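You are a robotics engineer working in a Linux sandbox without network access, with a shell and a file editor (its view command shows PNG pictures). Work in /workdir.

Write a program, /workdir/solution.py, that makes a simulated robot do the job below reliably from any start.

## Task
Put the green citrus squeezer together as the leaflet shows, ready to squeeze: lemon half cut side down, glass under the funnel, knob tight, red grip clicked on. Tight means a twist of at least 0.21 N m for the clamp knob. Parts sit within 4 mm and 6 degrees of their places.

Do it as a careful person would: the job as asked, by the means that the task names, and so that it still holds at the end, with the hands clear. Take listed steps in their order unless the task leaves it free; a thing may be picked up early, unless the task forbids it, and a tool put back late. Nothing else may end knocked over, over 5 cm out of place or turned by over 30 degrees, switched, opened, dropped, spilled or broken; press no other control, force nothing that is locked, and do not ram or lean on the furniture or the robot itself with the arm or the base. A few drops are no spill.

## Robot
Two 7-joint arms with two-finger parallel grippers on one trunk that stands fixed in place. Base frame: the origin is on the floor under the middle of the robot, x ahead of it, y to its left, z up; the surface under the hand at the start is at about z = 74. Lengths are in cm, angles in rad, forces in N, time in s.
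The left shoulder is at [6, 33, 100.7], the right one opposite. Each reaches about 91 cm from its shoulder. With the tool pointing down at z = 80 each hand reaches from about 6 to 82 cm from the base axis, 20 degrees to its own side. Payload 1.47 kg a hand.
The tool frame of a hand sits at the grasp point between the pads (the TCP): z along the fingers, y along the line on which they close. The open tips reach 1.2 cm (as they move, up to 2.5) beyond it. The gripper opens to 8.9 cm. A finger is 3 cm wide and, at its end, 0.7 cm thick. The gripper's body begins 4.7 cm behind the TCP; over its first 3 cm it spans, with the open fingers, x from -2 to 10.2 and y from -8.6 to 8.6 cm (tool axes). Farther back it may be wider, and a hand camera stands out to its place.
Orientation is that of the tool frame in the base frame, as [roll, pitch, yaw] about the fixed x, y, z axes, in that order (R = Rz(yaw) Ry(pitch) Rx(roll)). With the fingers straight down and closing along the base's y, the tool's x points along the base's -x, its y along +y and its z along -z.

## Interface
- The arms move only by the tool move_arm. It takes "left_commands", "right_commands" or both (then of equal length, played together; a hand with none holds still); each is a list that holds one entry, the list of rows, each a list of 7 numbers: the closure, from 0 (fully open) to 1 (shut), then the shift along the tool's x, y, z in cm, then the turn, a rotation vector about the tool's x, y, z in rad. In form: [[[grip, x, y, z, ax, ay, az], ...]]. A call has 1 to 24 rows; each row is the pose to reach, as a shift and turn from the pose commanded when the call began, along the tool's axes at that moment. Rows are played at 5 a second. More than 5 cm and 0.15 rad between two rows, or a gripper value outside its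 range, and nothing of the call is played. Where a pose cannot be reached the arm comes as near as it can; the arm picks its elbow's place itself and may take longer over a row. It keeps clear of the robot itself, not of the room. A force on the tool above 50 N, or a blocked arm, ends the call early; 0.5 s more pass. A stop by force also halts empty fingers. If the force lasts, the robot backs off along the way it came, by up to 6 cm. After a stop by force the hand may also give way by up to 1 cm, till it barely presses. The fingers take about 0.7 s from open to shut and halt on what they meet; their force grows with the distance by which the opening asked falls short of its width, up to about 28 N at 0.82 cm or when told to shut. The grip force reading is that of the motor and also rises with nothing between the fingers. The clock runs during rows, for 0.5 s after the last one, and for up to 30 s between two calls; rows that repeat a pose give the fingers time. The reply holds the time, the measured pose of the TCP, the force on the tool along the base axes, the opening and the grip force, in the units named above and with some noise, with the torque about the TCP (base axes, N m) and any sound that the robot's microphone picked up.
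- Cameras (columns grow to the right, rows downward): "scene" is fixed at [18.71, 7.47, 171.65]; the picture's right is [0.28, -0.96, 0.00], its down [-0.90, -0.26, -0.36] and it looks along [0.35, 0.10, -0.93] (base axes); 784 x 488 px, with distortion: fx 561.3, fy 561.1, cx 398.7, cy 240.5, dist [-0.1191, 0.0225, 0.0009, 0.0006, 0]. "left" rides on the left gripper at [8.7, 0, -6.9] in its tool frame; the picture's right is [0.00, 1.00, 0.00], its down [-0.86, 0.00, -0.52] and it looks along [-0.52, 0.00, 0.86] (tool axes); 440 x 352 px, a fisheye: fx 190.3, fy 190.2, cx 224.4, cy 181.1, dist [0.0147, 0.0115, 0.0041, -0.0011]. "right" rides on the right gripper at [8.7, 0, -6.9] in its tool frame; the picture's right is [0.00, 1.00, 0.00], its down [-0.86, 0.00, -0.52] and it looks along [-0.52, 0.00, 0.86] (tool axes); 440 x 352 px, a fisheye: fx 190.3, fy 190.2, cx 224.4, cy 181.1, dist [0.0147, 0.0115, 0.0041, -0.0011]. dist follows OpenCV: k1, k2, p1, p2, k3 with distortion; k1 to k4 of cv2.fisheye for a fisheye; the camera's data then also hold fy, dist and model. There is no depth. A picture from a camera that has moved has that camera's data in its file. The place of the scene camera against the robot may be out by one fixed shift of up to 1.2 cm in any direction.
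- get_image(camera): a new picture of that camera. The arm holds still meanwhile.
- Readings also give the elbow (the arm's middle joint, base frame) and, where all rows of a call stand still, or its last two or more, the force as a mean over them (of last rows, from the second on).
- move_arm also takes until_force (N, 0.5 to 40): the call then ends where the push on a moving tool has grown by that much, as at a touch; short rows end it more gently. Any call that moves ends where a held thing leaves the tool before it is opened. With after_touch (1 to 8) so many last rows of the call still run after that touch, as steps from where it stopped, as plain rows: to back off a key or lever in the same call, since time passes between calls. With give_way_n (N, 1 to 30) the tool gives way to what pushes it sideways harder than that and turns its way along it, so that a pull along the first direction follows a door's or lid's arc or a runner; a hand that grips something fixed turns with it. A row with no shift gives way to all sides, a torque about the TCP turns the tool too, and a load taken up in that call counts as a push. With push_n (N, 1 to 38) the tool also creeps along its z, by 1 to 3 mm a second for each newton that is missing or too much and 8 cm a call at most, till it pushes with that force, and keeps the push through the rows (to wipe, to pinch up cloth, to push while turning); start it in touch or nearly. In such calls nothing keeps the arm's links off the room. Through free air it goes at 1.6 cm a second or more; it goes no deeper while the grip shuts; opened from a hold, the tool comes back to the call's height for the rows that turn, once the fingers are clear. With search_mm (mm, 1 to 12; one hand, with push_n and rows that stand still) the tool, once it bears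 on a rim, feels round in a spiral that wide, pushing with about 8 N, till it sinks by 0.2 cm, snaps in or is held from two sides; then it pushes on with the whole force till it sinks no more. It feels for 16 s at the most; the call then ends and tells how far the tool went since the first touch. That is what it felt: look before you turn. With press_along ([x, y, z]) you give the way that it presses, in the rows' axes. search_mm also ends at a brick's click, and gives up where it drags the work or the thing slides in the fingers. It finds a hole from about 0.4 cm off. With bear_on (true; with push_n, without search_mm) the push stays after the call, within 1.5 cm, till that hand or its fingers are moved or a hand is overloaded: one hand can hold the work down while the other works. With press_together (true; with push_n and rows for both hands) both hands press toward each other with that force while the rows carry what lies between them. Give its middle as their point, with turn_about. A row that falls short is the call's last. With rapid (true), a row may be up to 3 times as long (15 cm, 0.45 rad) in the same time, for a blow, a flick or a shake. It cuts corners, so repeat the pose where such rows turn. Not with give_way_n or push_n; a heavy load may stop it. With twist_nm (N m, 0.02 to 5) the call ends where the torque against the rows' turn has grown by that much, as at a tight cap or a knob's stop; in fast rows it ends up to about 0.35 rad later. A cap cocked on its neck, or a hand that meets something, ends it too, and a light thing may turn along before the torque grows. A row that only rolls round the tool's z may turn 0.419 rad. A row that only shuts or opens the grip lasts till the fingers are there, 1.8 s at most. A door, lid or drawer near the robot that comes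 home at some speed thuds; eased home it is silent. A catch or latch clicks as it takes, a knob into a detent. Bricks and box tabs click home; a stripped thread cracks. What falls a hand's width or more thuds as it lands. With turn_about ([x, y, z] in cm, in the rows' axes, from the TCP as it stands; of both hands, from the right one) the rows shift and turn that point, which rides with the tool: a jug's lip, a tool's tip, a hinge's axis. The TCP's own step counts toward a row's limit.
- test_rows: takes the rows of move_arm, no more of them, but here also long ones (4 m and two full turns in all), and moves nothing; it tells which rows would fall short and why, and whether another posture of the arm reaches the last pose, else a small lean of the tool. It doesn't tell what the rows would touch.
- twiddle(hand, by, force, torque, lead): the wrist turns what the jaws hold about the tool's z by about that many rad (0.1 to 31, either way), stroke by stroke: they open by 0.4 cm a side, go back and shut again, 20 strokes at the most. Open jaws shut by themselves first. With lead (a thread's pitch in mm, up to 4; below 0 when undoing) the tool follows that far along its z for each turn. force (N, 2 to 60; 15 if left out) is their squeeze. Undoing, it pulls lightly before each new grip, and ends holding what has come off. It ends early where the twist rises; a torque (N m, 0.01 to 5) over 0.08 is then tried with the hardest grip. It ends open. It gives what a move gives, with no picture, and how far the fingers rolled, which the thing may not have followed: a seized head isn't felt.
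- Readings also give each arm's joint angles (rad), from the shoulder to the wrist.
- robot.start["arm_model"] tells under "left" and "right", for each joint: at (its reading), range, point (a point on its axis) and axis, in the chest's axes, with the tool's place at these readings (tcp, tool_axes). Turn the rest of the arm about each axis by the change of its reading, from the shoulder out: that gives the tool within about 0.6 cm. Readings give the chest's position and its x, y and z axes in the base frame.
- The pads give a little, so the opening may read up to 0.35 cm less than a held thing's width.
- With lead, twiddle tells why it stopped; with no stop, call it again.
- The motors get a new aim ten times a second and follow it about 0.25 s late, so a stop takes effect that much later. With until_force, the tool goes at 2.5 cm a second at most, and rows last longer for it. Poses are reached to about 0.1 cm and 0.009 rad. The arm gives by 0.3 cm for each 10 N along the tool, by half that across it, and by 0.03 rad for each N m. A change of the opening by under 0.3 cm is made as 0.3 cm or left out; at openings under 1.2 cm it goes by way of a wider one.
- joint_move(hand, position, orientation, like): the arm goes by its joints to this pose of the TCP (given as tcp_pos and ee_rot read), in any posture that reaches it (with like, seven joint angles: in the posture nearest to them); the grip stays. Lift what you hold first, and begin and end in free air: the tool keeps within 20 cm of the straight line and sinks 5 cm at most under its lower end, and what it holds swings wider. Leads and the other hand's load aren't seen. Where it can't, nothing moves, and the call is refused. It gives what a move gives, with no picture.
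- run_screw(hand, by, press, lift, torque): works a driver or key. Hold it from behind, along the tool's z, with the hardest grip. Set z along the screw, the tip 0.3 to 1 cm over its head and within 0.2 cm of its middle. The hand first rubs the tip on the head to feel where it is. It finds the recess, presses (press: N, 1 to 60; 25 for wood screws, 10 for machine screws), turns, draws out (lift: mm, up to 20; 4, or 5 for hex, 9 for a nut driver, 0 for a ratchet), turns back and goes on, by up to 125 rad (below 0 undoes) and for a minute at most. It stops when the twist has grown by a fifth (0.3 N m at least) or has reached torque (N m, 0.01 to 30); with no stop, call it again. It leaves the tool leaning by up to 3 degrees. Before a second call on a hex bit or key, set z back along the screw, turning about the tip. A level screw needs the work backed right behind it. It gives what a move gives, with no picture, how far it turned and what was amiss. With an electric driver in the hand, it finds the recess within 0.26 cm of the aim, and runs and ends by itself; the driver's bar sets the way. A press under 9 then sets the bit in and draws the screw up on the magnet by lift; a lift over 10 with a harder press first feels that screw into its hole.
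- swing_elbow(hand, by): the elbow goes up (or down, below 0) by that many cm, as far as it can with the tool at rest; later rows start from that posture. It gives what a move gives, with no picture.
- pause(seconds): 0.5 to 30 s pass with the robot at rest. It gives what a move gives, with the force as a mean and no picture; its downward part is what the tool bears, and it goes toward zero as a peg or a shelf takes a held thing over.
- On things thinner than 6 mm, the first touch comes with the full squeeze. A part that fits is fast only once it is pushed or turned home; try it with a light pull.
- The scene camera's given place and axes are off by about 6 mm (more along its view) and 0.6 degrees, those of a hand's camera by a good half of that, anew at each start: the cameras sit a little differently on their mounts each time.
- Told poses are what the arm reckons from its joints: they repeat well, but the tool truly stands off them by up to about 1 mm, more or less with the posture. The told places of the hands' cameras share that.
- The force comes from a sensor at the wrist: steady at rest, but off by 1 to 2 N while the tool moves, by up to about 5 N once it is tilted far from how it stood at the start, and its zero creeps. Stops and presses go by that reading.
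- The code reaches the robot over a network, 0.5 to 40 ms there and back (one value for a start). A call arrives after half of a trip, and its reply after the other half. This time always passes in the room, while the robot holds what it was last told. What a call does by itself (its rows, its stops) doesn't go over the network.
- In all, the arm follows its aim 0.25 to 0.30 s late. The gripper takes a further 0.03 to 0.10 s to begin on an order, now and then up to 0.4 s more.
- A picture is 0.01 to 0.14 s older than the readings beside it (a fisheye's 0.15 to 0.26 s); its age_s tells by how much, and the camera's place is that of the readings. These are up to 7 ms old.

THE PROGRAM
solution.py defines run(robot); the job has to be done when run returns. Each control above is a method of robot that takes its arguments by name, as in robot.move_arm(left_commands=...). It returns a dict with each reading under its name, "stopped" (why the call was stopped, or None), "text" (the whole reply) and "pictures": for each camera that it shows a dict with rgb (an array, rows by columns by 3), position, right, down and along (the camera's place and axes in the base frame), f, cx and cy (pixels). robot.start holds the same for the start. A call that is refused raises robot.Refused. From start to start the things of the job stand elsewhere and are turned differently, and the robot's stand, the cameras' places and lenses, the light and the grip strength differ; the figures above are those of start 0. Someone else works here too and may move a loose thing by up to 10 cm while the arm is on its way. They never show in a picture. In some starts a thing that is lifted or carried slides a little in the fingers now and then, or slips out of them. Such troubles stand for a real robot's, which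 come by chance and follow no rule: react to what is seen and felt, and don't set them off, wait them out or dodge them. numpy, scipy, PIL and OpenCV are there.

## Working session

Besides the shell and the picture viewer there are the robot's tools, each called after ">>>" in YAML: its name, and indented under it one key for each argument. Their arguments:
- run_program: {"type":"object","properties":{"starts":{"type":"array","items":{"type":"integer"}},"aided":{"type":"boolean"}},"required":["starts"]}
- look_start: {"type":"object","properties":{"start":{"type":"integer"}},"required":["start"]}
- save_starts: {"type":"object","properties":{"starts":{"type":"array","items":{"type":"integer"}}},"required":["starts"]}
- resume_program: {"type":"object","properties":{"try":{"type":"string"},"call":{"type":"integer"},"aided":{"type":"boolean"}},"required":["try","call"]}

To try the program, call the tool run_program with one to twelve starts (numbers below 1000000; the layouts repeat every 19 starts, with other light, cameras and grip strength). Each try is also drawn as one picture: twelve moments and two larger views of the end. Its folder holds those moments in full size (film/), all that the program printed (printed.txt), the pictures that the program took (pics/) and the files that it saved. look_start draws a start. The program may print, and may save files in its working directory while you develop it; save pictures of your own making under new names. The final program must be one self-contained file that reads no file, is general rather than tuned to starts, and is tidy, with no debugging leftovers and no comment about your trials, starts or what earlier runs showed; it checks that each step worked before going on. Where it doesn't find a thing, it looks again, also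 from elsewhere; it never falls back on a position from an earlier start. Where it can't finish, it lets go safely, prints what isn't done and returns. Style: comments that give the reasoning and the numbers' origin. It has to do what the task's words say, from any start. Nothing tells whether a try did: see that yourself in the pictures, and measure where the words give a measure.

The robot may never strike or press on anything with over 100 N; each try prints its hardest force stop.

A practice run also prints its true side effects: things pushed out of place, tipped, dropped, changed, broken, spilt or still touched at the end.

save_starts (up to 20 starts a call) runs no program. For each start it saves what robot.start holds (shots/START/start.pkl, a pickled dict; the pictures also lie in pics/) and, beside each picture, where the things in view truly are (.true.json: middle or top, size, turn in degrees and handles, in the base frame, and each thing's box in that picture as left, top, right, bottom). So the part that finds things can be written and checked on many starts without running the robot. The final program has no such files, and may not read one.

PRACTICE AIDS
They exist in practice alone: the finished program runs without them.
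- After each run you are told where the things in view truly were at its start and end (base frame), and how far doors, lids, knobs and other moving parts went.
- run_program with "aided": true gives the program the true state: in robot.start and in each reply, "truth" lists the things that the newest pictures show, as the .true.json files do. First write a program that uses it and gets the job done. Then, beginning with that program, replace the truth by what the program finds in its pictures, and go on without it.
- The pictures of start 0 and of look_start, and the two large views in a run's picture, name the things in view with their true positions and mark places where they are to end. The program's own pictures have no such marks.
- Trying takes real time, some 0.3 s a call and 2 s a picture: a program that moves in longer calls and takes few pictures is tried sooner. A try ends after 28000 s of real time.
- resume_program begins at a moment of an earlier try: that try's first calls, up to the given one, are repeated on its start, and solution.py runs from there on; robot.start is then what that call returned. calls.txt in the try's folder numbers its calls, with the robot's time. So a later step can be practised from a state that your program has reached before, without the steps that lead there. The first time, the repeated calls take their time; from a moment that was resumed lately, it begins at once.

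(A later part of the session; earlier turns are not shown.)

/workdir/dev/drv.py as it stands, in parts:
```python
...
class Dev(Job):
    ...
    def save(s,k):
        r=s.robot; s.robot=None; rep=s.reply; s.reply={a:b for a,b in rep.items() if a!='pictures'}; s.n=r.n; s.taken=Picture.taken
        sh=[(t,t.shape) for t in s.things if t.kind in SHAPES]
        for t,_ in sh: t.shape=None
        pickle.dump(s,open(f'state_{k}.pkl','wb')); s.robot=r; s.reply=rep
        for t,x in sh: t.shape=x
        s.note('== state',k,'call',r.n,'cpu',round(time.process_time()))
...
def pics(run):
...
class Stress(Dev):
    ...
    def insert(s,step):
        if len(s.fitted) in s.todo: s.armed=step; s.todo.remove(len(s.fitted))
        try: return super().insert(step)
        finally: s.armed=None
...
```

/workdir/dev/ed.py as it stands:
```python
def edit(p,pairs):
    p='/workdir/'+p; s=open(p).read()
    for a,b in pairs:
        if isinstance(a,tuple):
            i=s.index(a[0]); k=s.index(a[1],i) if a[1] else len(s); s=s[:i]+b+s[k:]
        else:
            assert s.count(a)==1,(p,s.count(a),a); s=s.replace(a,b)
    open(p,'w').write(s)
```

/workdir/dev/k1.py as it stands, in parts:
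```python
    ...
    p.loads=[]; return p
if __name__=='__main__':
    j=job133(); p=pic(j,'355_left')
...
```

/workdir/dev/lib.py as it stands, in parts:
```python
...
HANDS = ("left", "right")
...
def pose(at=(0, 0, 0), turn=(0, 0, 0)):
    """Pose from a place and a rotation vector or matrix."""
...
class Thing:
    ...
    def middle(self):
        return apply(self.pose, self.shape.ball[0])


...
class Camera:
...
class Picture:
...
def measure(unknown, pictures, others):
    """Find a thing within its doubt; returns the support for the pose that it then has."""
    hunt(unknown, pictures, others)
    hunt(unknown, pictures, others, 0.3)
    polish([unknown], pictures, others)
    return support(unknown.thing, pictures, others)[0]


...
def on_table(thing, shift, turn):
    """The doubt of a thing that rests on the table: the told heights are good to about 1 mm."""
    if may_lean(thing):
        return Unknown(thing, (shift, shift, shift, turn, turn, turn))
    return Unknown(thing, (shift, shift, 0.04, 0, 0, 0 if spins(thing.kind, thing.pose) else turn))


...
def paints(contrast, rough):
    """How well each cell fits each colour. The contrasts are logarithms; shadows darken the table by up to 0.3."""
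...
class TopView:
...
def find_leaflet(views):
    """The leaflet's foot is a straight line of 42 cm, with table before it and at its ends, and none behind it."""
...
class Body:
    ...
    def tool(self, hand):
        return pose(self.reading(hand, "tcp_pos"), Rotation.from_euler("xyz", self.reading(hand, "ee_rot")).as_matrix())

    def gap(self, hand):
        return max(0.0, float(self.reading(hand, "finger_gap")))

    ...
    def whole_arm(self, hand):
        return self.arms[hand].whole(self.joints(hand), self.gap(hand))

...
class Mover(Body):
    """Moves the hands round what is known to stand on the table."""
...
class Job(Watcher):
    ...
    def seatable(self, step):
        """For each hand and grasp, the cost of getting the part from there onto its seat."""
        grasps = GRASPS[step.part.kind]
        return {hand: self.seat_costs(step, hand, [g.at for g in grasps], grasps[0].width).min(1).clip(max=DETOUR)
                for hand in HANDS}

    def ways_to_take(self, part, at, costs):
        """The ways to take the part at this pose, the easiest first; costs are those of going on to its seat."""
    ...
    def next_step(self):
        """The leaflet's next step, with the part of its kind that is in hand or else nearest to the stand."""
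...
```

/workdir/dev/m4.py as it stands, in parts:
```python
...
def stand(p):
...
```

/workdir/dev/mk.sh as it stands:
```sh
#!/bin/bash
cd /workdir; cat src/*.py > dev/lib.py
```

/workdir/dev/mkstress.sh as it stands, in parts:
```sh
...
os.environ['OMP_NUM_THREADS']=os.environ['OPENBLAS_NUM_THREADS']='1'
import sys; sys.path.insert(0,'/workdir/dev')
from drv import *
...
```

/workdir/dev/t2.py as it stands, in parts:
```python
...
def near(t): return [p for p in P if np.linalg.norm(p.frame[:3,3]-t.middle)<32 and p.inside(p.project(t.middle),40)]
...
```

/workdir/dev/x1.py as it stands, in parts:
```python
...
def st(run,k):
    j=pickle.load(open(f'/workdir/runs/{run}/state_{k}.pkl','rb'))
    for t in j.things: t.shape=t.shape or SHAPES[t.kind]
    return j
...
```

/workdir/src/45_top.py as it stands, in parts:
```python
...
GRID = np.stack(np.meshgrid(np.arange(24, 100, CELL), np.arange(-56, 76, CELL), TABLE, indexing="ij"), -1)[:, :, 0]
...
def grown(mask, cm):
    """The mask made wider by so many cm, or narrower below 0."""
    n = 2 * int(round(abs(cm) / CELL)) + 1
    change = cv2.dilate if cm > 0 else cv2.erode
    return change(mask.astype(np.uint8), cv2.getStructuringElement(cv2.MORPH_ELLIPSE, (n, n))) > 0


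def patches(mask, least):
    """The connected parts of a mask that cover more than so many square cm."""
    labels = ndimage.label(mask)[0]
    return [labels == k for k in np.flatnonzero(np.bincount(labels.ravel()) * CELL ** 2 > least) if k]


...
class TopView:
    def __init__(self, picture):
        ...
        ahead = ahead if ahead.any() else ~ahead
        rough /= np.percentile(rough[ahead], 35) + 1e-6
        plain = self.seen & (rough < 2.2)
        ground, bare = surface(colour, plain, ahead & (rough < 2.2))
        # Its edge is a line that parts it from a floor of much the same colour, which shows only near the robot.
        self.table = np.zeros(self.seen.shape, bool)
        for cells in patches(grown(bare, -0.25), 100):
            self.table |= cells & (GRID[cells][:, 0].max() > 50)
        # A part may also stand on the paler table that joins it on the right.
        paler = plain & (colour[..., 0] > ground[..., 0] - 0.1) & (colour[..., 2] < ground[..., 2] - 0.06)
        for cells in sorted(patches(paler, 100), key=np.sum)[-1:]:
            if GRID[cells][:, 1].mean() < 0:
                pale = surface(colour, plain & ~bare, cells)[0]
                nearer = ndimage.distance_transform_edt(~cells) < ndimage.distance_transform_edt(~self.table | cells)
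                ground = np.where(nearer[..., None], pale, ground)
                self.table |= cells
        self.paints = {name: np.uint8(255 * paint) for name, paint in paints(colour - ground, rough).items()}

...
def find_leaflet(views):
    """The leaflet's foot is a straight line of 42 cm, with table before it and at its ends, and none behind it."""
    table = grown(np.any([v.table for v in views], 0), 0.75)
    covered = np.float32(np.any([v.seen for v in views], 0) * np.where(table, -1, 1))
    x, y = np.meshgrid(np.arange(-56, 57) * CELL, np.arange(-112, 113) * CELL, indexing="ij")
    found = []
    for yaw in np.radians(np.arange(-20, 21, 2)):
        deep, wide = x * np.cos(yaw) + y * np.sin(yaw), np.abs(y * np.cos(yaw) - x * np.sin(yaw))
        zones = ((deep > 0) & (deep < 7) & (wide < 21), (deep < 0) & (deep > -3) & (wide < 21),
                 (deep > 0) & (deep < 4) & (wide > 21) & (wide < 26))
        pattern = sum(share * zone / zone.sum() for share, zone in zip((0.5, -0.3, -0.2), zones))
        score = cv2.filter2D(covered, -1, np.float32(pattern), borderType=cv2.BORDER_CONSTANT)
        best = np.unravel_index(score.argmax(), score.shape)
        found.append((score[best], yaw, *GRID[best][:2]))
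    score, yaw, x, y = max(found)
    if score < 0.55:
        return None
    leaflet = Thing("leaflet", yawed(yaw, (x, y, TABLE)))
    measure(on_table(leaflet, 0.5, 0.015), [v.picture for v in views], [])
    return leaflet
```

>>> run_program:
  starts: [142,143,144,145,146,147]
  aided: true

```text
start 142: the program ran to its end; ended at 1711 s after 598 calls; force stops 0; side effects: none; picture: runs/079_start142/film.png
truly, at the start (base frame, cm): squeezer stand middle [52.0, -1.9, 85.8], turned 168.0 degrees; drip dish middle [37.5, -4.0, 74.7], turned -37.0 degrees; juice glass middle [46.8, 13.3, 76.8], turned -68.0 degrees; spacer sleeve middle [62.0, -20.6, 76.4], turned 133.0 degrees; spacer sleeve middle [48.5, 27.6, 76.4], turned -171.0 degrees; funnel bracket middle [67.4, 14.2, 74.9], turned 179.0 degrees; juice funnel middle [67.3, 0.9, 76.2], turned 132.0 degrees; round strainer middle [60.9, -37.3, 74.8], turned 137.0 degrees; small lemon half middle [41.3, -38.1, 75.7], turned 76.0 degrees; squeezer head middle [46.9, -26.2, 78.1], turned -66.0 degrees; lever rod middle [70.3, -25.6, 74.7], turned 98.0 degrees; clamp knob middle [40.7, -14.3, 75.0], turned 113.0 degrees; lever grip middle [64.4, -8.2, 75.2], turned -82.0 degrees; crank knob middle [41.2, 40.5, 75.6], turned -90.0 degrees; crown nut middle [50.2, 40.5, 74.8], turned -90.0 degrees
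truly, at the end (base frame, cm): squeezer stand middle [52.0, -1.9, 85.8], turned 168.0 degrees; drip dish middle [52.2, -0.4, 76.1], turned 90.0 degrees; juice glass middle [52.4, -0.4, 78.5], turned 104.0 degrees; spacer sleeve middle [51.0, -6.5, 81.2], turned -178.0 degrees; spacer sleeve middle [48.5, 27.6, 76.4], turned -171.0 degrees; funnel bracket middle [57.9, 5.4, 76.0], turned 179.0 degrees; juice funnel middle [67.3, 0.9, 76.2], turned 132.0 degrees; round strainer middle [60.9, -37.3, 74.8], turned 137.0 degrees; small lemon half middle [41.3, -38.1, 75.7], turned 76.0 degrees; squeezer head middle [46.9, -26.2, 78.1], turned -66.0 degrees; lever rod middle [70.3, -25.6, 74.7], turned 98.0 degrees; clamp knob middle [41.0, -13.9, 75.0], turned 112.0 degrees; lever grip middle [64.4, -8.2, 75.2], turned -82.0 degrees; mill paddle middle [40.2, 51.0, 78.7], turned -90.0 degrees; crank knob middle [41.2, 40.5, 75.6], turned -90.0 degrees; thumb nut middle [50.2, 52.5, 74.6], turned -90.0 degrees
STUCK 3bracket 597 the bracket not where expected dish:61 glass:40 sleeve:85

start 143: the program ran to its end; ended at 2286 s after 609 calls; force stops 0; side effects: none; picture: runs/079_start143/film.png
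truly, at the start (base frame, cm): squeezer stand middle [57.8, -0.5, 85.8], turned -90.0 degrees; drip dish middle [36.9, 18.1, 74.7], turned 149.0 degrees; juice glass middle [36.0, 28.1, 76.8], turned -3.0 degrees; spacer sleeve middle [58.5, 10.1, 76.4], turned -49.0 degrees; spacer sleeve middle [69.3, 12.1, 76.4], turned -23.0 degrees; funnel bracket middle [59.7, 31.5, 74.9], turned -82.0 degrees; juice funnel middle [54.5, 18.6, 76.2], turned 13.0 degrees; round strainer middle [42.4, -12.6, 74.8], turned -180.0 degrees; small lemon half middle [42.4, -24.1, 75.7], turned -34.0 degrees; squeezer head middle [54.1, -17.9, 78.1], turned -111.0 degrees; lever rod middle [68.5, -24.2, 74.7], turned 86.0 degrees; clamp knob middle [55.3, -29.0, 75.0], turned 169.0 degrees; lever grip middle [39.2, -0.2, 75.2], turned 70.0 degrees; crank knob middle [41.2, 45.5, 75.6], turned -90.0 degrees; crown nut middle [50.2, 45.5, 74.8], turned -90.0 degrees
truly, at the end (base frame, cm): squeezer stand middle [57.8, -0.5, 85.8], turned -90.0 degrees; drip dish middle [40.0, 15.9, 74.7], turned -59.0 degrees; juice glass middle [36.0, 28.1, 76.8], turned -3.0 degrees; spacer sleeve middle [58.5, 10.1, 76.4], turned -49.0 degrees; spacer sleeve middle [69.3, 12.1, 76.4], turned -23.0 degrees; funnel bracket middle [59.7, 31.5, 74.9], turned -82.0 degrees; juice funnel middle [54.5, 18.6, 76.2], turned 13.0 degrees; round strainer middle [42.4, -12.6, 74.8], turned -180.0 degrees; small lemon half middle [42.4, -24.1, 75.7], turned -34.0 degrees; squeezer head middle [54.1, -17.9, 78.1], turned -111.0 degrees; lever rod middle [68.5, -24.2, 74.7], turned 86.0 degrees; clamp knob middle [55.3, -29.0, 75.0], turned 169.0 degrees; lever grip middle [39.2, -0.2, 75.2], turned 70.0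 degrees; mill paddle middle [40.2, 56.0, 78.7], turned -90.0 degrees; crank knob middle [41.2, 45.5, 75.6], turned -90.0 degrees; thumb nut middle [50.2, 52.0, 74.6], turned -90.0 degrees
STUCK 0dish 605 the dish can't be taken so that it goes onto its seat

start 144: the program ran to its end; ended at 1421 s after 502 calls; force stops 0; side effects: none; picture: runs/079_start144/film.png
truly, at the start (base frame, cm): squeezer stand middle [50.5, 7.8, 85.8], turned -83.0 degrees; drip dish middle [39.5, 20.8, 74.7], turned 75.0 degrees; juice glass middle [36.1, 36.7, 76.8], turned 166.0 degrees; spacer sleeve middle [38.8, -0.8, 76.4], turned 98.0 degrees; spacer sleeve middle [53.2, 29.0, 76.4], turned -43.0 degrees; funnel bracket middle [66.4, 33.6, 74.9], turned 129.0 degrees; juice funnel middle [66.6, 14.4, 76.2], turned 85.0 degrees; round strainer middle [45.7, -6.6, 74.8], turned -94.0 degrees; small lemon half middle [56.6, -21.0, 75.7], turned -48.0 degrees; squeezer head middle [57.8, -9.2, 78.1], turned 122.0 degrees; lever rod middle [66.5, -26.0, 74.7], turned 92.0 degrees; clamp knob middle [45.7, -15.1, 75.0], turned 113.0 degrees; lever grip middle [34.6, -16.0, 75.2], turned -173.0 degrees
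truly, at the end (base frame, cm): squeezer stand middle [50.5, 7.8, 85.8], turned -83.0 degrees; drip dish middle [47.6, 9.5, 76.5], turned 109.0 degrees; juice glass middle [36.1, 36.7, 76.8], turned 166.0 degrees; spacer sleeve middle [38.8, -0.8, 76.4], turned 98.0 degrees; spacer sleeve middle [53.2, 29.0, 76.4], turned -43.0 degrees; funnel bracket middle [66.4, 33.6, 74.9], turned 129.0 degrees; juice funnel middle [66.1, 14.3, 76.2], turned 83.0 degrees; round strainer middle [45.7, -6.6, 74.8], turned -94.0 degrees; small lemon half middle [56.6, -21.0, 75.7], turned -48.0 degrees; squeezer head middle [57.8, -9.2, 78.1], turned 122.0 degrees; lever rod middle [66.5, -26.0, 74.7], turned 92.0 degrees; clamp knob middle [45.7, -15.1, 75.0], turned 113.0 degrees; lever grip middle [34.6, -16.0, 75.2], turned -173.0 degrees; crank knob middle [41.2, 50.5, 75.6], turned -90.0 degrees; crown nut middle [50.2, 50.5, 74.8], turned -90.0 degrees; mill crank middle [57.4, 60.0, 75.3], turned -90.0 degrees
STUCK 0dish 500 the dish not where expected

start 145: the program ran to its end; ended at 2966 s after 819 calls; force stops 0; side effects: none; picture: runs/079_start145/film.png
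truly, at the start (base frame, cm): squeezer stand middle [49.3, -8.6, 85.8], turned -101.0 degrees; drip dish middle [64.7, 0.7, 74.7], turned 78.0 degrees; juice glass middle [43.6, 25.3, 76.8], turned 89.0 degrees; spacer sleeve middle [71.4, 1.7, 76.4], turned -4.0 degrees; spacer sleeve middle [36.8, 25.1, 76.4], turned 135.0 degrees; funnel bracket middle [58.8, 33.7, 74.9], turned -47.0 degrees; juice funnel middle [64.4, 11.5, 76.2], turned 76.0 degrees; round strainer middle [75.8, -26.4, 74.8], turned -128.0 degrees; small lemon half middle [45.5, -30.9, 75.7], turned -66.0 degrees; squeezer head middle [48.2, 9.4, 78.1], turned 96.0 degrees; lever rod middle [64.0, -26.7, 74.7], turned 128.0 degrees; clamp knob middle [71.8, -34.1, 75.0], turned -87.0 degrees; lever grip middle [70.9, -16.0, 75.2], turned 66.0 degrees
truly, at the end (base frame, cm): squeezer stand middle [43.3, -14.1, 85.8], turned -98.0 degrees; drip dish middle [41.8, -13.9, 76.1], turned 57.0 degrees; juice glass middle [41.8, -13.8, 78.5], turned 153.0 degrees; spacer sleeve middle [48.0, -14.8, 81.2], turned 20.0 degrees; spacer sleeve middle [36.8, 25.1, 76.4], turned 135.0 degrees; funnel bracket middle [43.6, -14.2, 84.4], turned -98.0 degrees; juice funnel middle [50.4, -53.8, 76.5], turned -13.0 degrees; round strainer middle [75.8, -26.4, 74.8], turned -128.0 degrees; small lemon half middle [45.5, -30.9, 75.7], turned -66.0 degrees; squeezer head middle [48.2, 9.4, 78.1], turned 96.0 degrees; lever rod middle [64.0, -26.7, 74.7], turned 128.0 degrees; clamp knob middle [71.8, -34.1, 75.0], turned -87.0 degrees; lever grip middle [70.9, -16.0, 75.2], turned 66.0 degrees; mill paddle middle [45.2, 56.0, 78.7], turned -90.0 degrees; crank knob middle [46.2, 45.5, 75.6], turned -90.0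 degrees; thumb nut middle [55.2, 52.0, 74.6], turned -90.0 degrees
STUCK 4funnel 817 the funnel is nowhere to be seen dish:53 glass:68 sleeve:41 bracket:58

start 146: the program ran to its end; ended at 1183 s after 463 calls; force stops 0; side effects: none; picture: runs/079_start146/film.png
truly, at the start (base frame, cm): squeezer stand middle [56.0, 15.8, 85.8], turned 93.0 degrees; drip dish middle [37.1, 30.5, 74.7], turned 167.0 degrees; juice glass middle [41.5, 45.6, 76.8], turned 123.0 degrees; spacer sleeve middle [68.8, 15.0, 76.4], turned -42.0 degrees; spacer sleeve middle [44.8, 31.2, 76.4], turned 61.0 degrees; funnel bracket middle [66.2, 43.6, 74.9], turned 114.0 degrees; juice funnel middle [63.9, 30.5, 76.2], turned -130.0 degrees; round strainer middle [41.6, 20.3, 74.8], turned -148.0 degrees; small lemon half middle [36.5, -8.6, 75.7], turned 119.0 degrees; squeezer head middle [47.3, -23.8, 78.1], turned 167.0 degrees; lever rod middle [62.2, -3.5, 74.7], turned 103.0 degrees; clamp knob middle [37.9, 0.8, 75.0], turned -112.0 degrees; lever grip middle [69.2, -2.4, 75.2], turned 177.0 degrees
truly, at the end (base frame, cm): squeezer stand middle [56.0, 15.8, 85.8], turned 93.0 degrees; drip dish middle [57.5, 15.9, 76.1], turned 163.0 degrees; juice glass middle [57.3, 16.0, 78.5], turned 56.0 degrees; spacer sleeve middle [64.7, -0.9, 75.4], turned 51.0 degrees; spacer sleeve middle [51.3, 15.6, 81.2], turned 95.0 degrees; funnel bracket middle [55.7, 15.8, 84.4], turned 93.0 degrees; juice funnel middle [72.1, 32.2, 76.5], turned -140.0 degrees; round strainer middle [41.6, 20.3, 74.8], turned -148.0 degrees; small lemon half middle [36.5, -8.6, 75.7], turned 119.0 degrees; squeezer head middle [47.3, -23.8, 78.1], turned 167.0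 degrees; lever rod middle [62.2, -3.5, 74.7], turned 103.0 degrees; clamp knob middle [37.9, 0.8, 75.0], turned -112.0 degrees; lever grip middle [69.2, -2.4, 75.2], turned 177.0 degrees; crank knob middle [41.2, 60.5, 75.6], turned -90.0 degrees; crown nut middle [50.2, 60.5, 74.8], turned -90.0 degrees; mill paddle middle [40.2, 71.0, 78.7], turned -90.0 degrees
STUCK 4funnel 461 the funnel not where expected dish:69 glass:86 sleeve:40 bracket:56

start 147: the program ran to its end; ended at 2166 s after 818 calls; force stops 0; side effects: none; picture: runs/079_start147/film.png
truly, at the start (base frame, cm): squeezer stand middle [66.8, 4.4, 85.8], turned -97.0 degrees; drip dish middle [47.0, 16.0, 74.7], turned -110.0 degrees; juice glass middle [36.1, 32.1, 76.8], turned -49.0 degrees; spacer sleeve middle [48.8, 8.0, 76.4], turned 166.0 degrees; spacer sleeve middle [54.7, -0.5, 76.4], turned 71.0 degrees; funnel bracket middle [50.1, 29.6, 74.9], turned 58.0 degrees; juice funnel middle [35.5, 16.8, 76.2], turned -147.0 degrees; round strainer middle [67.8, -9.9, 74.8], turned -92.0 degrees; small lemon half middle [51.9, -21.2, 75.7], turned 121.0 degrees; squeezer head middle [45.9, -10.7, 78.1], turned 116.0 degrees; lever rod middle [61.3, -23.1, 74.7], turned 70.0 degrees; clamp knob middle [46.4, 0.7, 75.0], turned 47.0 degrees; lever grip middle [43.1, -20.0, 75.2], turned -45.0 degrees
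truly, at the end (base frame, cm): squeezer stand middle [66.8, 4.4, 85.8], turned -97.0 degrees; drip dish middle [65.2, 4.4, 76.1], turned 53.0 degrees; juice glass middle [65.3, 4.0, 78.5], turned 66.0 degrees; spacer sleeve middle [71.5, 3.7, 81.2], turned -65.0 degrees; spacer sleeve middle [65.4, 4.0, 78.9], turned -51.0 degrees; funnel bracket middle [67.1, 4.3, 84.4], turned 83.0 degrees; juice funnel middle [65.4, 4.5, 84.2], turned 34.0 degrees; round strainer middle [65.2, 4.6, 86.6], turned 158.0 degrees; small lemon half middle [65.1, 4.5, 87.7], turned 151.0 degrees; squeezer head middle [45.9, -10.7, 78.1], turned 116.0 degrees; lever rod middle [61.3, -23.1, 74.7], turned 70.0 degrees; clamp knob middle [46.4, 0.7, 75.0], turned 47.0 degrees; lever grip middle [43.1, -20.0, 75.2], turned -45.0 degrees; crank knob middle [41.2, 50.5, 75.6], turned -90.0 degrees; mill paddle middle [40.2, 61.0, 78.7], turned -90.0 degrees; crown nut middle [50.2, 50.5, 74.8], turned -90.0 degrees
STUCK 7sleeve 816 the sleeve is nowhere to be seen dish:51 glass:38 sleeve:129 bracket:41 funnel:67 strainer:80 lemon:83
```

```bash
cd /workdir && for r in 142 143 144 145 146 147; do echo "== $r"; grep -h "DROP\|LIES\|TROUBLE" runs/079_start$r/notes.txt | cut -c17-110 | sed 's/ None.*//; s/TROUBLE the /!/; s/ not where expected/?/; s/   LIES/@/' | tr -s ' ' | uniq | tr '\n' ';' | cut -c1-1250; echo; done
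```

```text
== 142
 DROP dish 66 75 [14.83 -5.42 9.49]; !dish?; @ dish [16.41 -6.57 0.61] 0; DROP glass 12 32 [13.32 5.01 10.05]; !glass?; @ glass [13.99 5.59 2.71] 0; DROP sleeve 14 24 [-5.09 -5.02 25.69]; !sleeve?; @ sleeve [-4.73 6.83 1.41] 90; @ sleeve [32.71 9.89 2.31] 0; !bracket?; @ bracket [18.76 -6.07 0.83] 0; DROP bracket 9 22 [9.21 -3.80 19.53]; !bracket?; @ bracket [13.11 -4.16 1.93] 12; !bracket?; @ bracket [13.11 -4.16 1.93] 12; !bracket?; @ bracket [13.11 -4.16 1.93] 12; !bracket?; @ bracket [13.11 -4.16 1.93] 12; !bracket and the funnel?; @ bracket [13.11 -4.16 1.93] 12; !bracket?; @ bracket [13.11 -4.16 1.93] 12; !bracket?;

== 143
 !dish can't be taken so that it goes onto its seat; @ dish [22.58 -16.28 4.71] 0; !dish can't be taken so that it goes onto its seat; @ dish [22.58 -16.38 4.71] 0; !dish can't be taken so that it goes onto its seat; @ dish [22.58 -16.28 4.61] 0; !dish can't be taken so that it goes onto its seat; @ dish [22.48 -16.28 4.71] 0; !dish can't be taken so that it goes onto its seat; @ dish [22.58 -16.18 4.71] 0; !dish can't be taken so that it goes onto its seat; @ dish [22.58 -16.28 4.71] 0; !dish can't be taken so that it goes onto its seat; @ dish [22.78 -16.28 4.71] 0; !dish can't be taken so that it goes onto its seat;

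== 144
 DROP dish 11 12 [6.14 -0.03 6.01]; !dish?; @ dish [7.33 -2.00 2.41] 0; !dish has fallen off; @ dish [7.33 -2.00 2.41] 0; !dish?; @ dish [7.33 -2.00 2.41] 0; !dish?; @ dish [7.33 -2.00 2.41] 0; !dish?; @ dish [7.33 -2.00 2.41] 0; !dish?; @ dish [7.33 -2.00 2.41] 0; !dish?; @ dish [7.33 -2.00 2.41] 0; !dish?;

== 145
 TROUBLE survey; DROP dish 43 44 [6.35 0.01 6.00]; !dish?; @ dish [7.16 -0.56 2.42] 8; !dish sits askew; @ dish [7.16 -0.56 2.42] 8; DROP glass 32 38 [6.32 0.08 17.59]; !glass?; @ glass [3.15 9.98 2.32] 86; !glass has fallen off; @ glass [3.15 9.98 2.32] 86; DROP sleeve 14 28 [-9.10 -9.62 23.26]; !sleeve?; @ sleeve [-10.95 -9.68 2.32] 0; @ sleeve [16.66 -37.90 2.32] 0; DROP bracket 30 42 [-0.53 -12.34 26.29]; !bracket?; @ bracket [-1.72 -14.53 0.88] 0; DROP funnel 16 50 [-4.62 -16.22 19.45]; !funnel?; @ funnel [8.26 -12.75 2.12] 180; !funnel?; @ funnel [-7.73 38.35 2.42] 53; !funnel?; @ funnel [-7.73 38.35 2.42] 53; !funnel?; @ funnel [-7.73 38.35 2.42] 53; !funnel?; @ funnel [-7.73 38.35 2.42] 53; !funnel is nowhere to be seen; @ funnel [-7.73 38.35 2.42] 53; !funnel is nowhere to be seen; @ funnel [-7.73 38.35 2.42] 53; !funnel is nowhere to be seen;

== 146
 DROP dish 21 52 [2.30 3.50 32.85]; !dish?; @ dish [1.05 7.68 1.47] 18; !dish?; @ dish [1.05 7.68 1.47] 18; DROP glass 29 48 [3.85 5.08 24.14]; !glass?; @ glass [4.63 13.00 2.37] 86; !glass?; @ glass [4.63 13.00 2.37] 86; DROP sleeve 26 47 [7.23 -0.41 24.17]; !sleeve?; @ sleeve [12.48 -17.15 1.37] 90; @ sleeve [-5.73 15.94 2.37] 0; !funnel?; @ bracket [16.29 27.21 0.87] 0; DROP bracket 13 28 [5.14 12.58 20.72]; !bracket?; @ bracket [13.92 20.23 0.87] 0; !funnel?; @ bracket [13.92 20.23 0.87] 0; !funnel?; @ funnel [21.45 15.69 2.46] 53; !funnel?; @ funnel [21.45 15.69 2.46] 53; !funnel?; @ funnel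 [21.45 15.69 2.46] 53; !funnel?; @ funnel [21.45 15.69 2.46] 53; !funnel?; @ funnel [21.45 15.69 2.46] 53; !funnel?; @ funnel [21.45 15.69 2.46] 53; !funnel?; @ funnel [21.45 15.69 2.46] 53; !funnel?;

== 147
 DROP dish 9 28 [18.71 -5.92 6.37]; !dish?; @ dish [20.12 -6.30 0.72] 0; DROP glass 24 32 [13.39 -5.50 10.58]; !glass?; @ glass [15.18 -6.32 2.82] 0; DROP sleeve 34 51 [5.38 2.15 26.75]; !sleeve?; @ sleeve [23.03 -1.39 2.42] 0; @ sleeve [6.48 0.33 4.92] 0; DROP bracket 38 46 [4.28 -2.79 28.74]; !bracket?; @ bracket [17.49 -10.97 0.92] 180; DROP funnel 41 48 [8.18 -1.20 23.97]; !funnel?; @ funnel [19.28 -3.68 2.22] 180; !funnel?; @ funnel [23.18 -8.13 2.22] 0; DROP strainer 31 83 [27.24 12.24 22.37]; !strainer?; @ strainer [37.52 -3.59 0.82] 0; !lemon?; @ lemon [16.16 27.27 1.72] 0; DROP lemon 24 26 [6.27 -0.05 18.89]; !lemon?; @ lemon [6.48 -0.47 13.72] 2; !lemon sits askew; @ lemon [6.48 -0.47 13.72] 2; !sleeve is nowhere to be seen; @ sleeve [-0.04 0.01 7.22] 0; @ sleeve [6.05 0.48 4.92] 0; !sleeve?; @ sleeve [-0.04 0.01 7.22] 0; @ sleeve [6.05 0.48 4.92] 0; !sleeve is nowhere to be seen; @ sleeve [-0.04 0.01 7.22] 0; @ sleeve [6.05 0.48 4.92] 0; !sleeve is nowhere to be seen; @ sleeve [-0.04 0.01 7.22] 0; @ sleeve [6.05 0.48 4.92] 0; !sleeve is nowhere to be seen; @ sleeve [-0.04 0.01 7.22] 0; @ sleeve [6.05 0.48 4.92] 0; !sleeve is nowhere to be seen; @ sleeve [-0.04 0.01 7.22] 0; @ sleeve [6.05 0.48 4.92] 0; !sleeve is nowher
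```

```bash
cd /workdir && cut -c1-150 runs/079_start143/notes.txt | grep -v "  near\|>> move\|true-mine" | head -16; export OMP_NUM_THREADS=1 OPENBLAS_NUM_THREADS=1; cat > dev/l1.py <<'EOT'
import sys; sys.path.insert(0,'/workdir/dev')
from drv import *
def load(run,k):
    j=pickle.load(open(f'/workdir/runs/{run}/state_{k}.pkl','rb'))
    for t in j.things: t.shape=t.shape or SHAPES[t.kind]
    j.note=lambda *a:None
    return j
if __name__=='__main__':
    j=load('079_start143',0); step=j.next_step()
    print([(t.kind,t.middle.round(1).tolist()) for t in j.known], j.wall)
    sk=j.others.shape.skin; print(len(sk)); near=sk[np.linalg.norm(sk[:,:2]-j.stand.middle[:2],axis=1)<25]; print(len(near), near.min(0) if len(near) else '', near.max(0) if len(near) else '')
    c=j.seatable(step); print({h:c[h].round(1) for h in HANDS})
    print([(w.hand,GRASPS['dish'].index(w.grasp),round(w.cost,1)) for w in j.ways_to_take(step.part,step.part.pose,c)][:8])
EOT
python3 dev/l1.py
```

```text
  40 p12     104 calibrated [0.62 0.72 0.72 0.65 0.63 0.68 0.75 0.72]
  78 p24     244 == state 0 call 78 cpu 56
  80 p24     269 reach dish right 7 8 [36.85 18.15 83.15] tilt 0.09 cost 50.14
  81 p25     269 hover dish 0.55 [0.10 0.02 0.04 | -0.0 -0.0 0.0]
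  85 p25     277 closed dish 5.92 28.00
  89 p27     280 hold 86.09 90.32 [0.04 0.00 -0.02 | -0.0 -0.5 -0.0] [0.03 0.00 -0.02]
  98 p27     341 reach dish left 7 8 [40.01 16.01 83.13] tilt 0.07 cost 50.08
  99 p28     341 hover dish 0.69 [-0.08 0.03 -0.01 | -0.0 0.0 -0.0]
 103 p28     349 closed dish 5.95 28.00
 107 p30     352 hold 95.53 103.25 [0.08 -0.00 0.04 | -0.0 -1.7 -0.0] [0.02 -0.00 0.04]
 114 p30     403 reach dish left 7 8 [40.00 16.01 83.16] tilt 0.25 cost 50.08
 115 p31     403 hover dish 0.71 [-0.09 0.03 -0.01 | 0.0 0.0 0.0]
 119 p31     411 closed dish 5.95 28.00
 123 p33     414 hold 105.16 105.85 [-0.00 -0.00 -0.01 | -0.0 0.1 -0.0] [0.00 -0.00 -0.01]
 130 p33     465 reach dish left 7 8 [40.03 16.02 83.09] tilt 0.12 cost 50.08
 131 p34     465 hover dish 0.71 [-0.03 -0.02 0.01 | 0.0 0.0 0.0]
[('stand', [57.8, -0.4, 86.0]), ('leaflet', [56.2, 14.4, 87.3]), ('grip', [39.2, -0.1, 75.2]), ('knob', [55.4, -28.9, 75.0]), ('head', [54.2, -17.8, 78.0]), ('lemon', [42.4, -24.1, 75.5]), ('dish', [36.9, 18.1, 74.6]), ('strainer', [42.4, -12.5, 74.7]), ('bracket', [59.7, 31.7, 74.9]), ('sleeve', [69.4, 12.2, 76.4]), ('rod', [68.5, -24.0, 74.7]), ('glass', [35.9, 28.1, 76.8])] 68.66687230014895
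27390
2589 [ 76.   -17.5   75.85] [82.75 16.25 85.  ]
{'left': array([50., 50., 50., 50., 50., 50., 50., 50., 50., 50., 50., 50., 50., 50., 50., 50., 50., 50., 50., 50., 50., 50., 50., 50., 50., 50., 50., 50.]), 'right': array([50., 50., 50., 50., 50., 50., 50., 50., 50., 50., 50., 50., 50., 50., 50., 50., 50., 50., 50., 50., 50., 50., 50., 50., 50., 50., 50., 50.])}
[('right', 7, np.float64(50.1)), ('right', 7, np.float64(50.1)), ('left', 7, np.float64(50.3)), ('left', 7, np.float64(50.3)), ('left', 8, np.float64(50.3)), ('left', 8, np.float64(50.3)), ('right', 8, np.float64(50.4)), ('right', 8, np.float64(50.4))]
```

```bash
cd /workdir && export OMP_NUM_THREADS=1 OPENBLAS_NUM_THREADS=1; cat > dev/l2.py <<'EOT'
import sys; sys.path.insert(0,'/workdir/dev')
from drv import *
from PIL import Image
b,P=pics(sys.argv[1]); vs=[TopView(P[n]) for n in (1,2,3,4)]
print(find_leaflet(vs).pose[:3,3])
W=Image.new('RGB',(4*330,264+190))
for i,v in enumerate(vs):
    W.paste(Image.fromarray(v.picture.data['rgb']).resize((330,264)),(330*i,0))
    m=np.dstack([v.seen*120,v.table*255,v.paints['odd']*v.seen]).astype(np.uint8)[::-1,::-1]
    W.paste(Image.fromarray(m).resize((330,190)),(330*i,264))
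W.save('dev/mont.png')
EOT
python3 dev/l2.py 079_start143
```

```text
[51.667 15.625 74.002]
```

View /workdir/dev/mont.png

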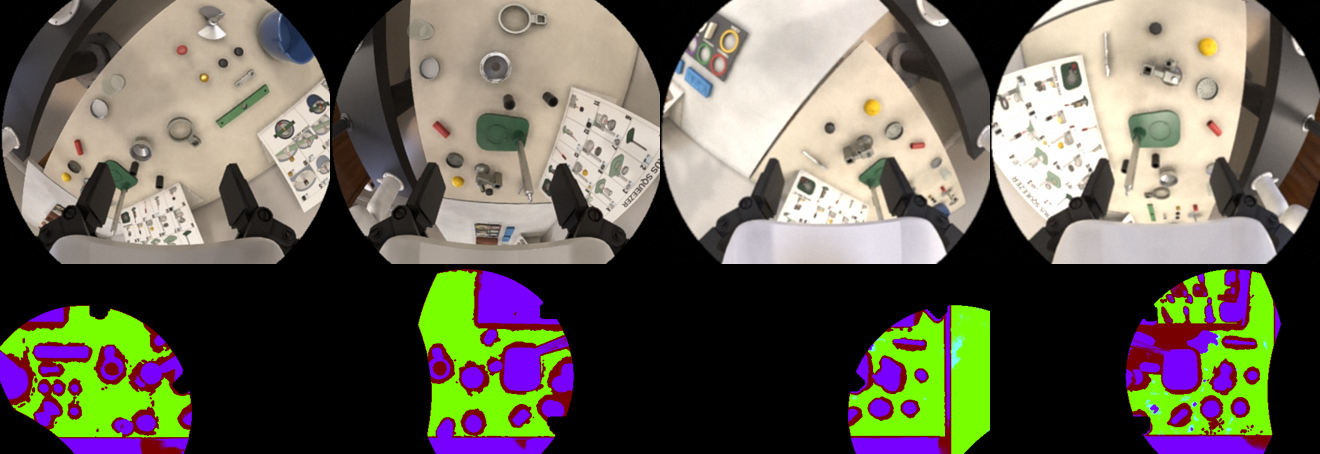

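```bash
cd /workdir && export OMP_NUM_THREADS=1 OPENBLAS_NUM_THREADS=1; python3 - <<'EOT'
import sys; sys.path.insert(0,'dev')
from ed import edit
edit('src/45_top.py',[("""        # A part may also stand on the paler table that joins it on the right.
""","""        # A part may also stand on the paler table that joins it on the right; the leaflet, as pale, is all farther off.
"""),("""        for cells in sorted(patches(paler, 100), key=np.sum)[-1:]:
""","""        for cells in sorted((c for c in patches(paler, 100) if GRID[c][:, 0].min() < 60), key=np.sum)[-1:]:
"""),("""    table = grown(np.any([v.table for v in views], 0), 0.75)
    covered = np.float32(np.any([v.seen for v in views], 0) * np.where(table, -1, 1))
""","""    table = grown(np.any([v.table for v in views], 0), 0.75)
    covered = np.float32(np.any([v.seen for v in views], 0) * np.where(table, -1, 1))
"""),("""    measure(on_table(leaflet, 0.5, 0.015), [v.picture for v in views], [])
    return leaflet""","""    leaflet.edges = measure(on_table(leaflet, 0.5, 0.015), [v.picture for v in views], []); leaflet.score=score
    return leaflet""")])
EOT
dev/mk.sh; cat > dev/l3.py <<'EOT'
import sys,glob; sys.path.insert(0,'/workdir/dev')
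from drv import *
def first(run,n=4):
    d=f'/workdir/runs/{run}/'
    class R: start=pickle.load(open(d+'start.pkl','rb'))
    b=Mover(R); out=[]
    with open(d+'pics.pkl','rb') as f:
        for _ in range(n):
            e=pickle.load(f)
            if e['tag']!='survey' or e['n']>4: return None
            b.reply=e['read']; p=Picture(e['pic'],Camera(e['cam']),{h:b.tool(h) for h in HANDS},{h:b.gap(h) for h in HANDS},{h:b.whole_arm(h) for h in HANDS}); p.loads=[]; p.truth=e['truth']; out.append(p)
    return out
if __name__=='__main__':
  for d in sorted(glob.glob('/workdir/runs/0[3-7]*')):
    r=d.split('/')[-1]
    try: ps=first(r)
    except Exception: ps=None
    if not ps: continue
    l=find_leaflet([TopView(p) for p in ps]); st=[t['centre'] for p in ps for t in p.truth or [] if 'stand' in t['name'] and 'squeezer' in t['name']]
    print(r.split('start')[1],'None' if l is None else '%.0f,%.0f %.2f/%.2f'%(l.pose[0,3],l.pose[1,3],l.score,l.edges),('d%.0f'%(l.pose[0,3]-st[0][0])) if st and l else '',end=' | ',flush=True)
EOT
timeout 560 python3 dev/l3.py
```

```text
58 86,9 0.85/0.59 d28 | 59 75,22 0.73/0.33 d27 | 60 88,3 0.90/0.53 d23 | 61 80,10 0.75/0.29 d22 | 62 76,2 0.91/0.36 d20 | 63 75,18 0.93/0.44 d21 | 64 77,13 0.84/0.47 d12 | 65 79,-11 0.83/0.61 d19 | 66 78,-8 0.90/0.56 d26 | 75 86,3 0.85/0.35 d23 | 60 88,3 0.91/0.49 d23 | 61 81,11 0.76/0.31 d23 | 62 76,2 0.91/0.37 d20 | 63 75,18 0.93/0.45 d21 | 79 88,2 0.88/0.48 d23 | 80 81,12 0.75/0.30 d23 | 81 75,2 0.93/0.33 d20 | 82 75,18 0.86/0.36 d21 | 83 77,13 0.78/0.58 d12 | 84 80,-11 0.84/0.54 d20 | 85 78,-8 0.93/0.61 d26 | 87 75,-3 0.90/0.48 d25 | 91 80,-8 0.77/0.37 d14 | 94 86,4 0.88/0.40 d23 | 98 88,3 0.90/0.60 d23 | 100 75,2 0.92/0.37 d20 | 101 75,18 0.92/0.53 d22 | 102 76,14 0.77/0.43 d11 | 103 79,-11 0.78/0.49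 d19 | 104 77,-8 0.92/0.58 d25 | 105 76,-4 0.91/0.51 d18 | 106 75,-4 0.88/0.60 d25 | 107 81,0 0.93/0.75 d32 | 108 74,14 0.79/0.55 d18 | 109 76,5 0.75/0.42 d9 | 110 80,-8 0.83/0.56 d15 | 111 82,18 0.83/0.58 d24 | 112 76,3 0.89/0.47 d21 | 113 86,3 0.87/0.34 d23 | 114 76,16 0.93/0.47 d19 | 115 85,9 0.82/0.49 d27 | 116 75,22 0.80/0.45 d27 | 117 87,4 0.92/0.42 d22 | 118 81,11 0.80/0.38 d23 | 119 77,2 0.92/0.57 d22 | 120 75,17 0.94/0.46 d21 | 121 77,14 0.83/0.48 d12 | 122 79,-11 0.85/0.63 d19 | 123 77,-9 0.90/0.44 d25 | 133 76,17 0.93/0.35 d18 | 142 78,-8 0.90/0.45 d26 | 143 76,-4 0.86/0.44 d18 | 144 75,-4 0.91/0.60 d24 | 145 80,1 0.92/0.44 d30 | 146 74,14 0.79/0.47 d18 | 147 76,4 0.72/0.38 d9 | 
```

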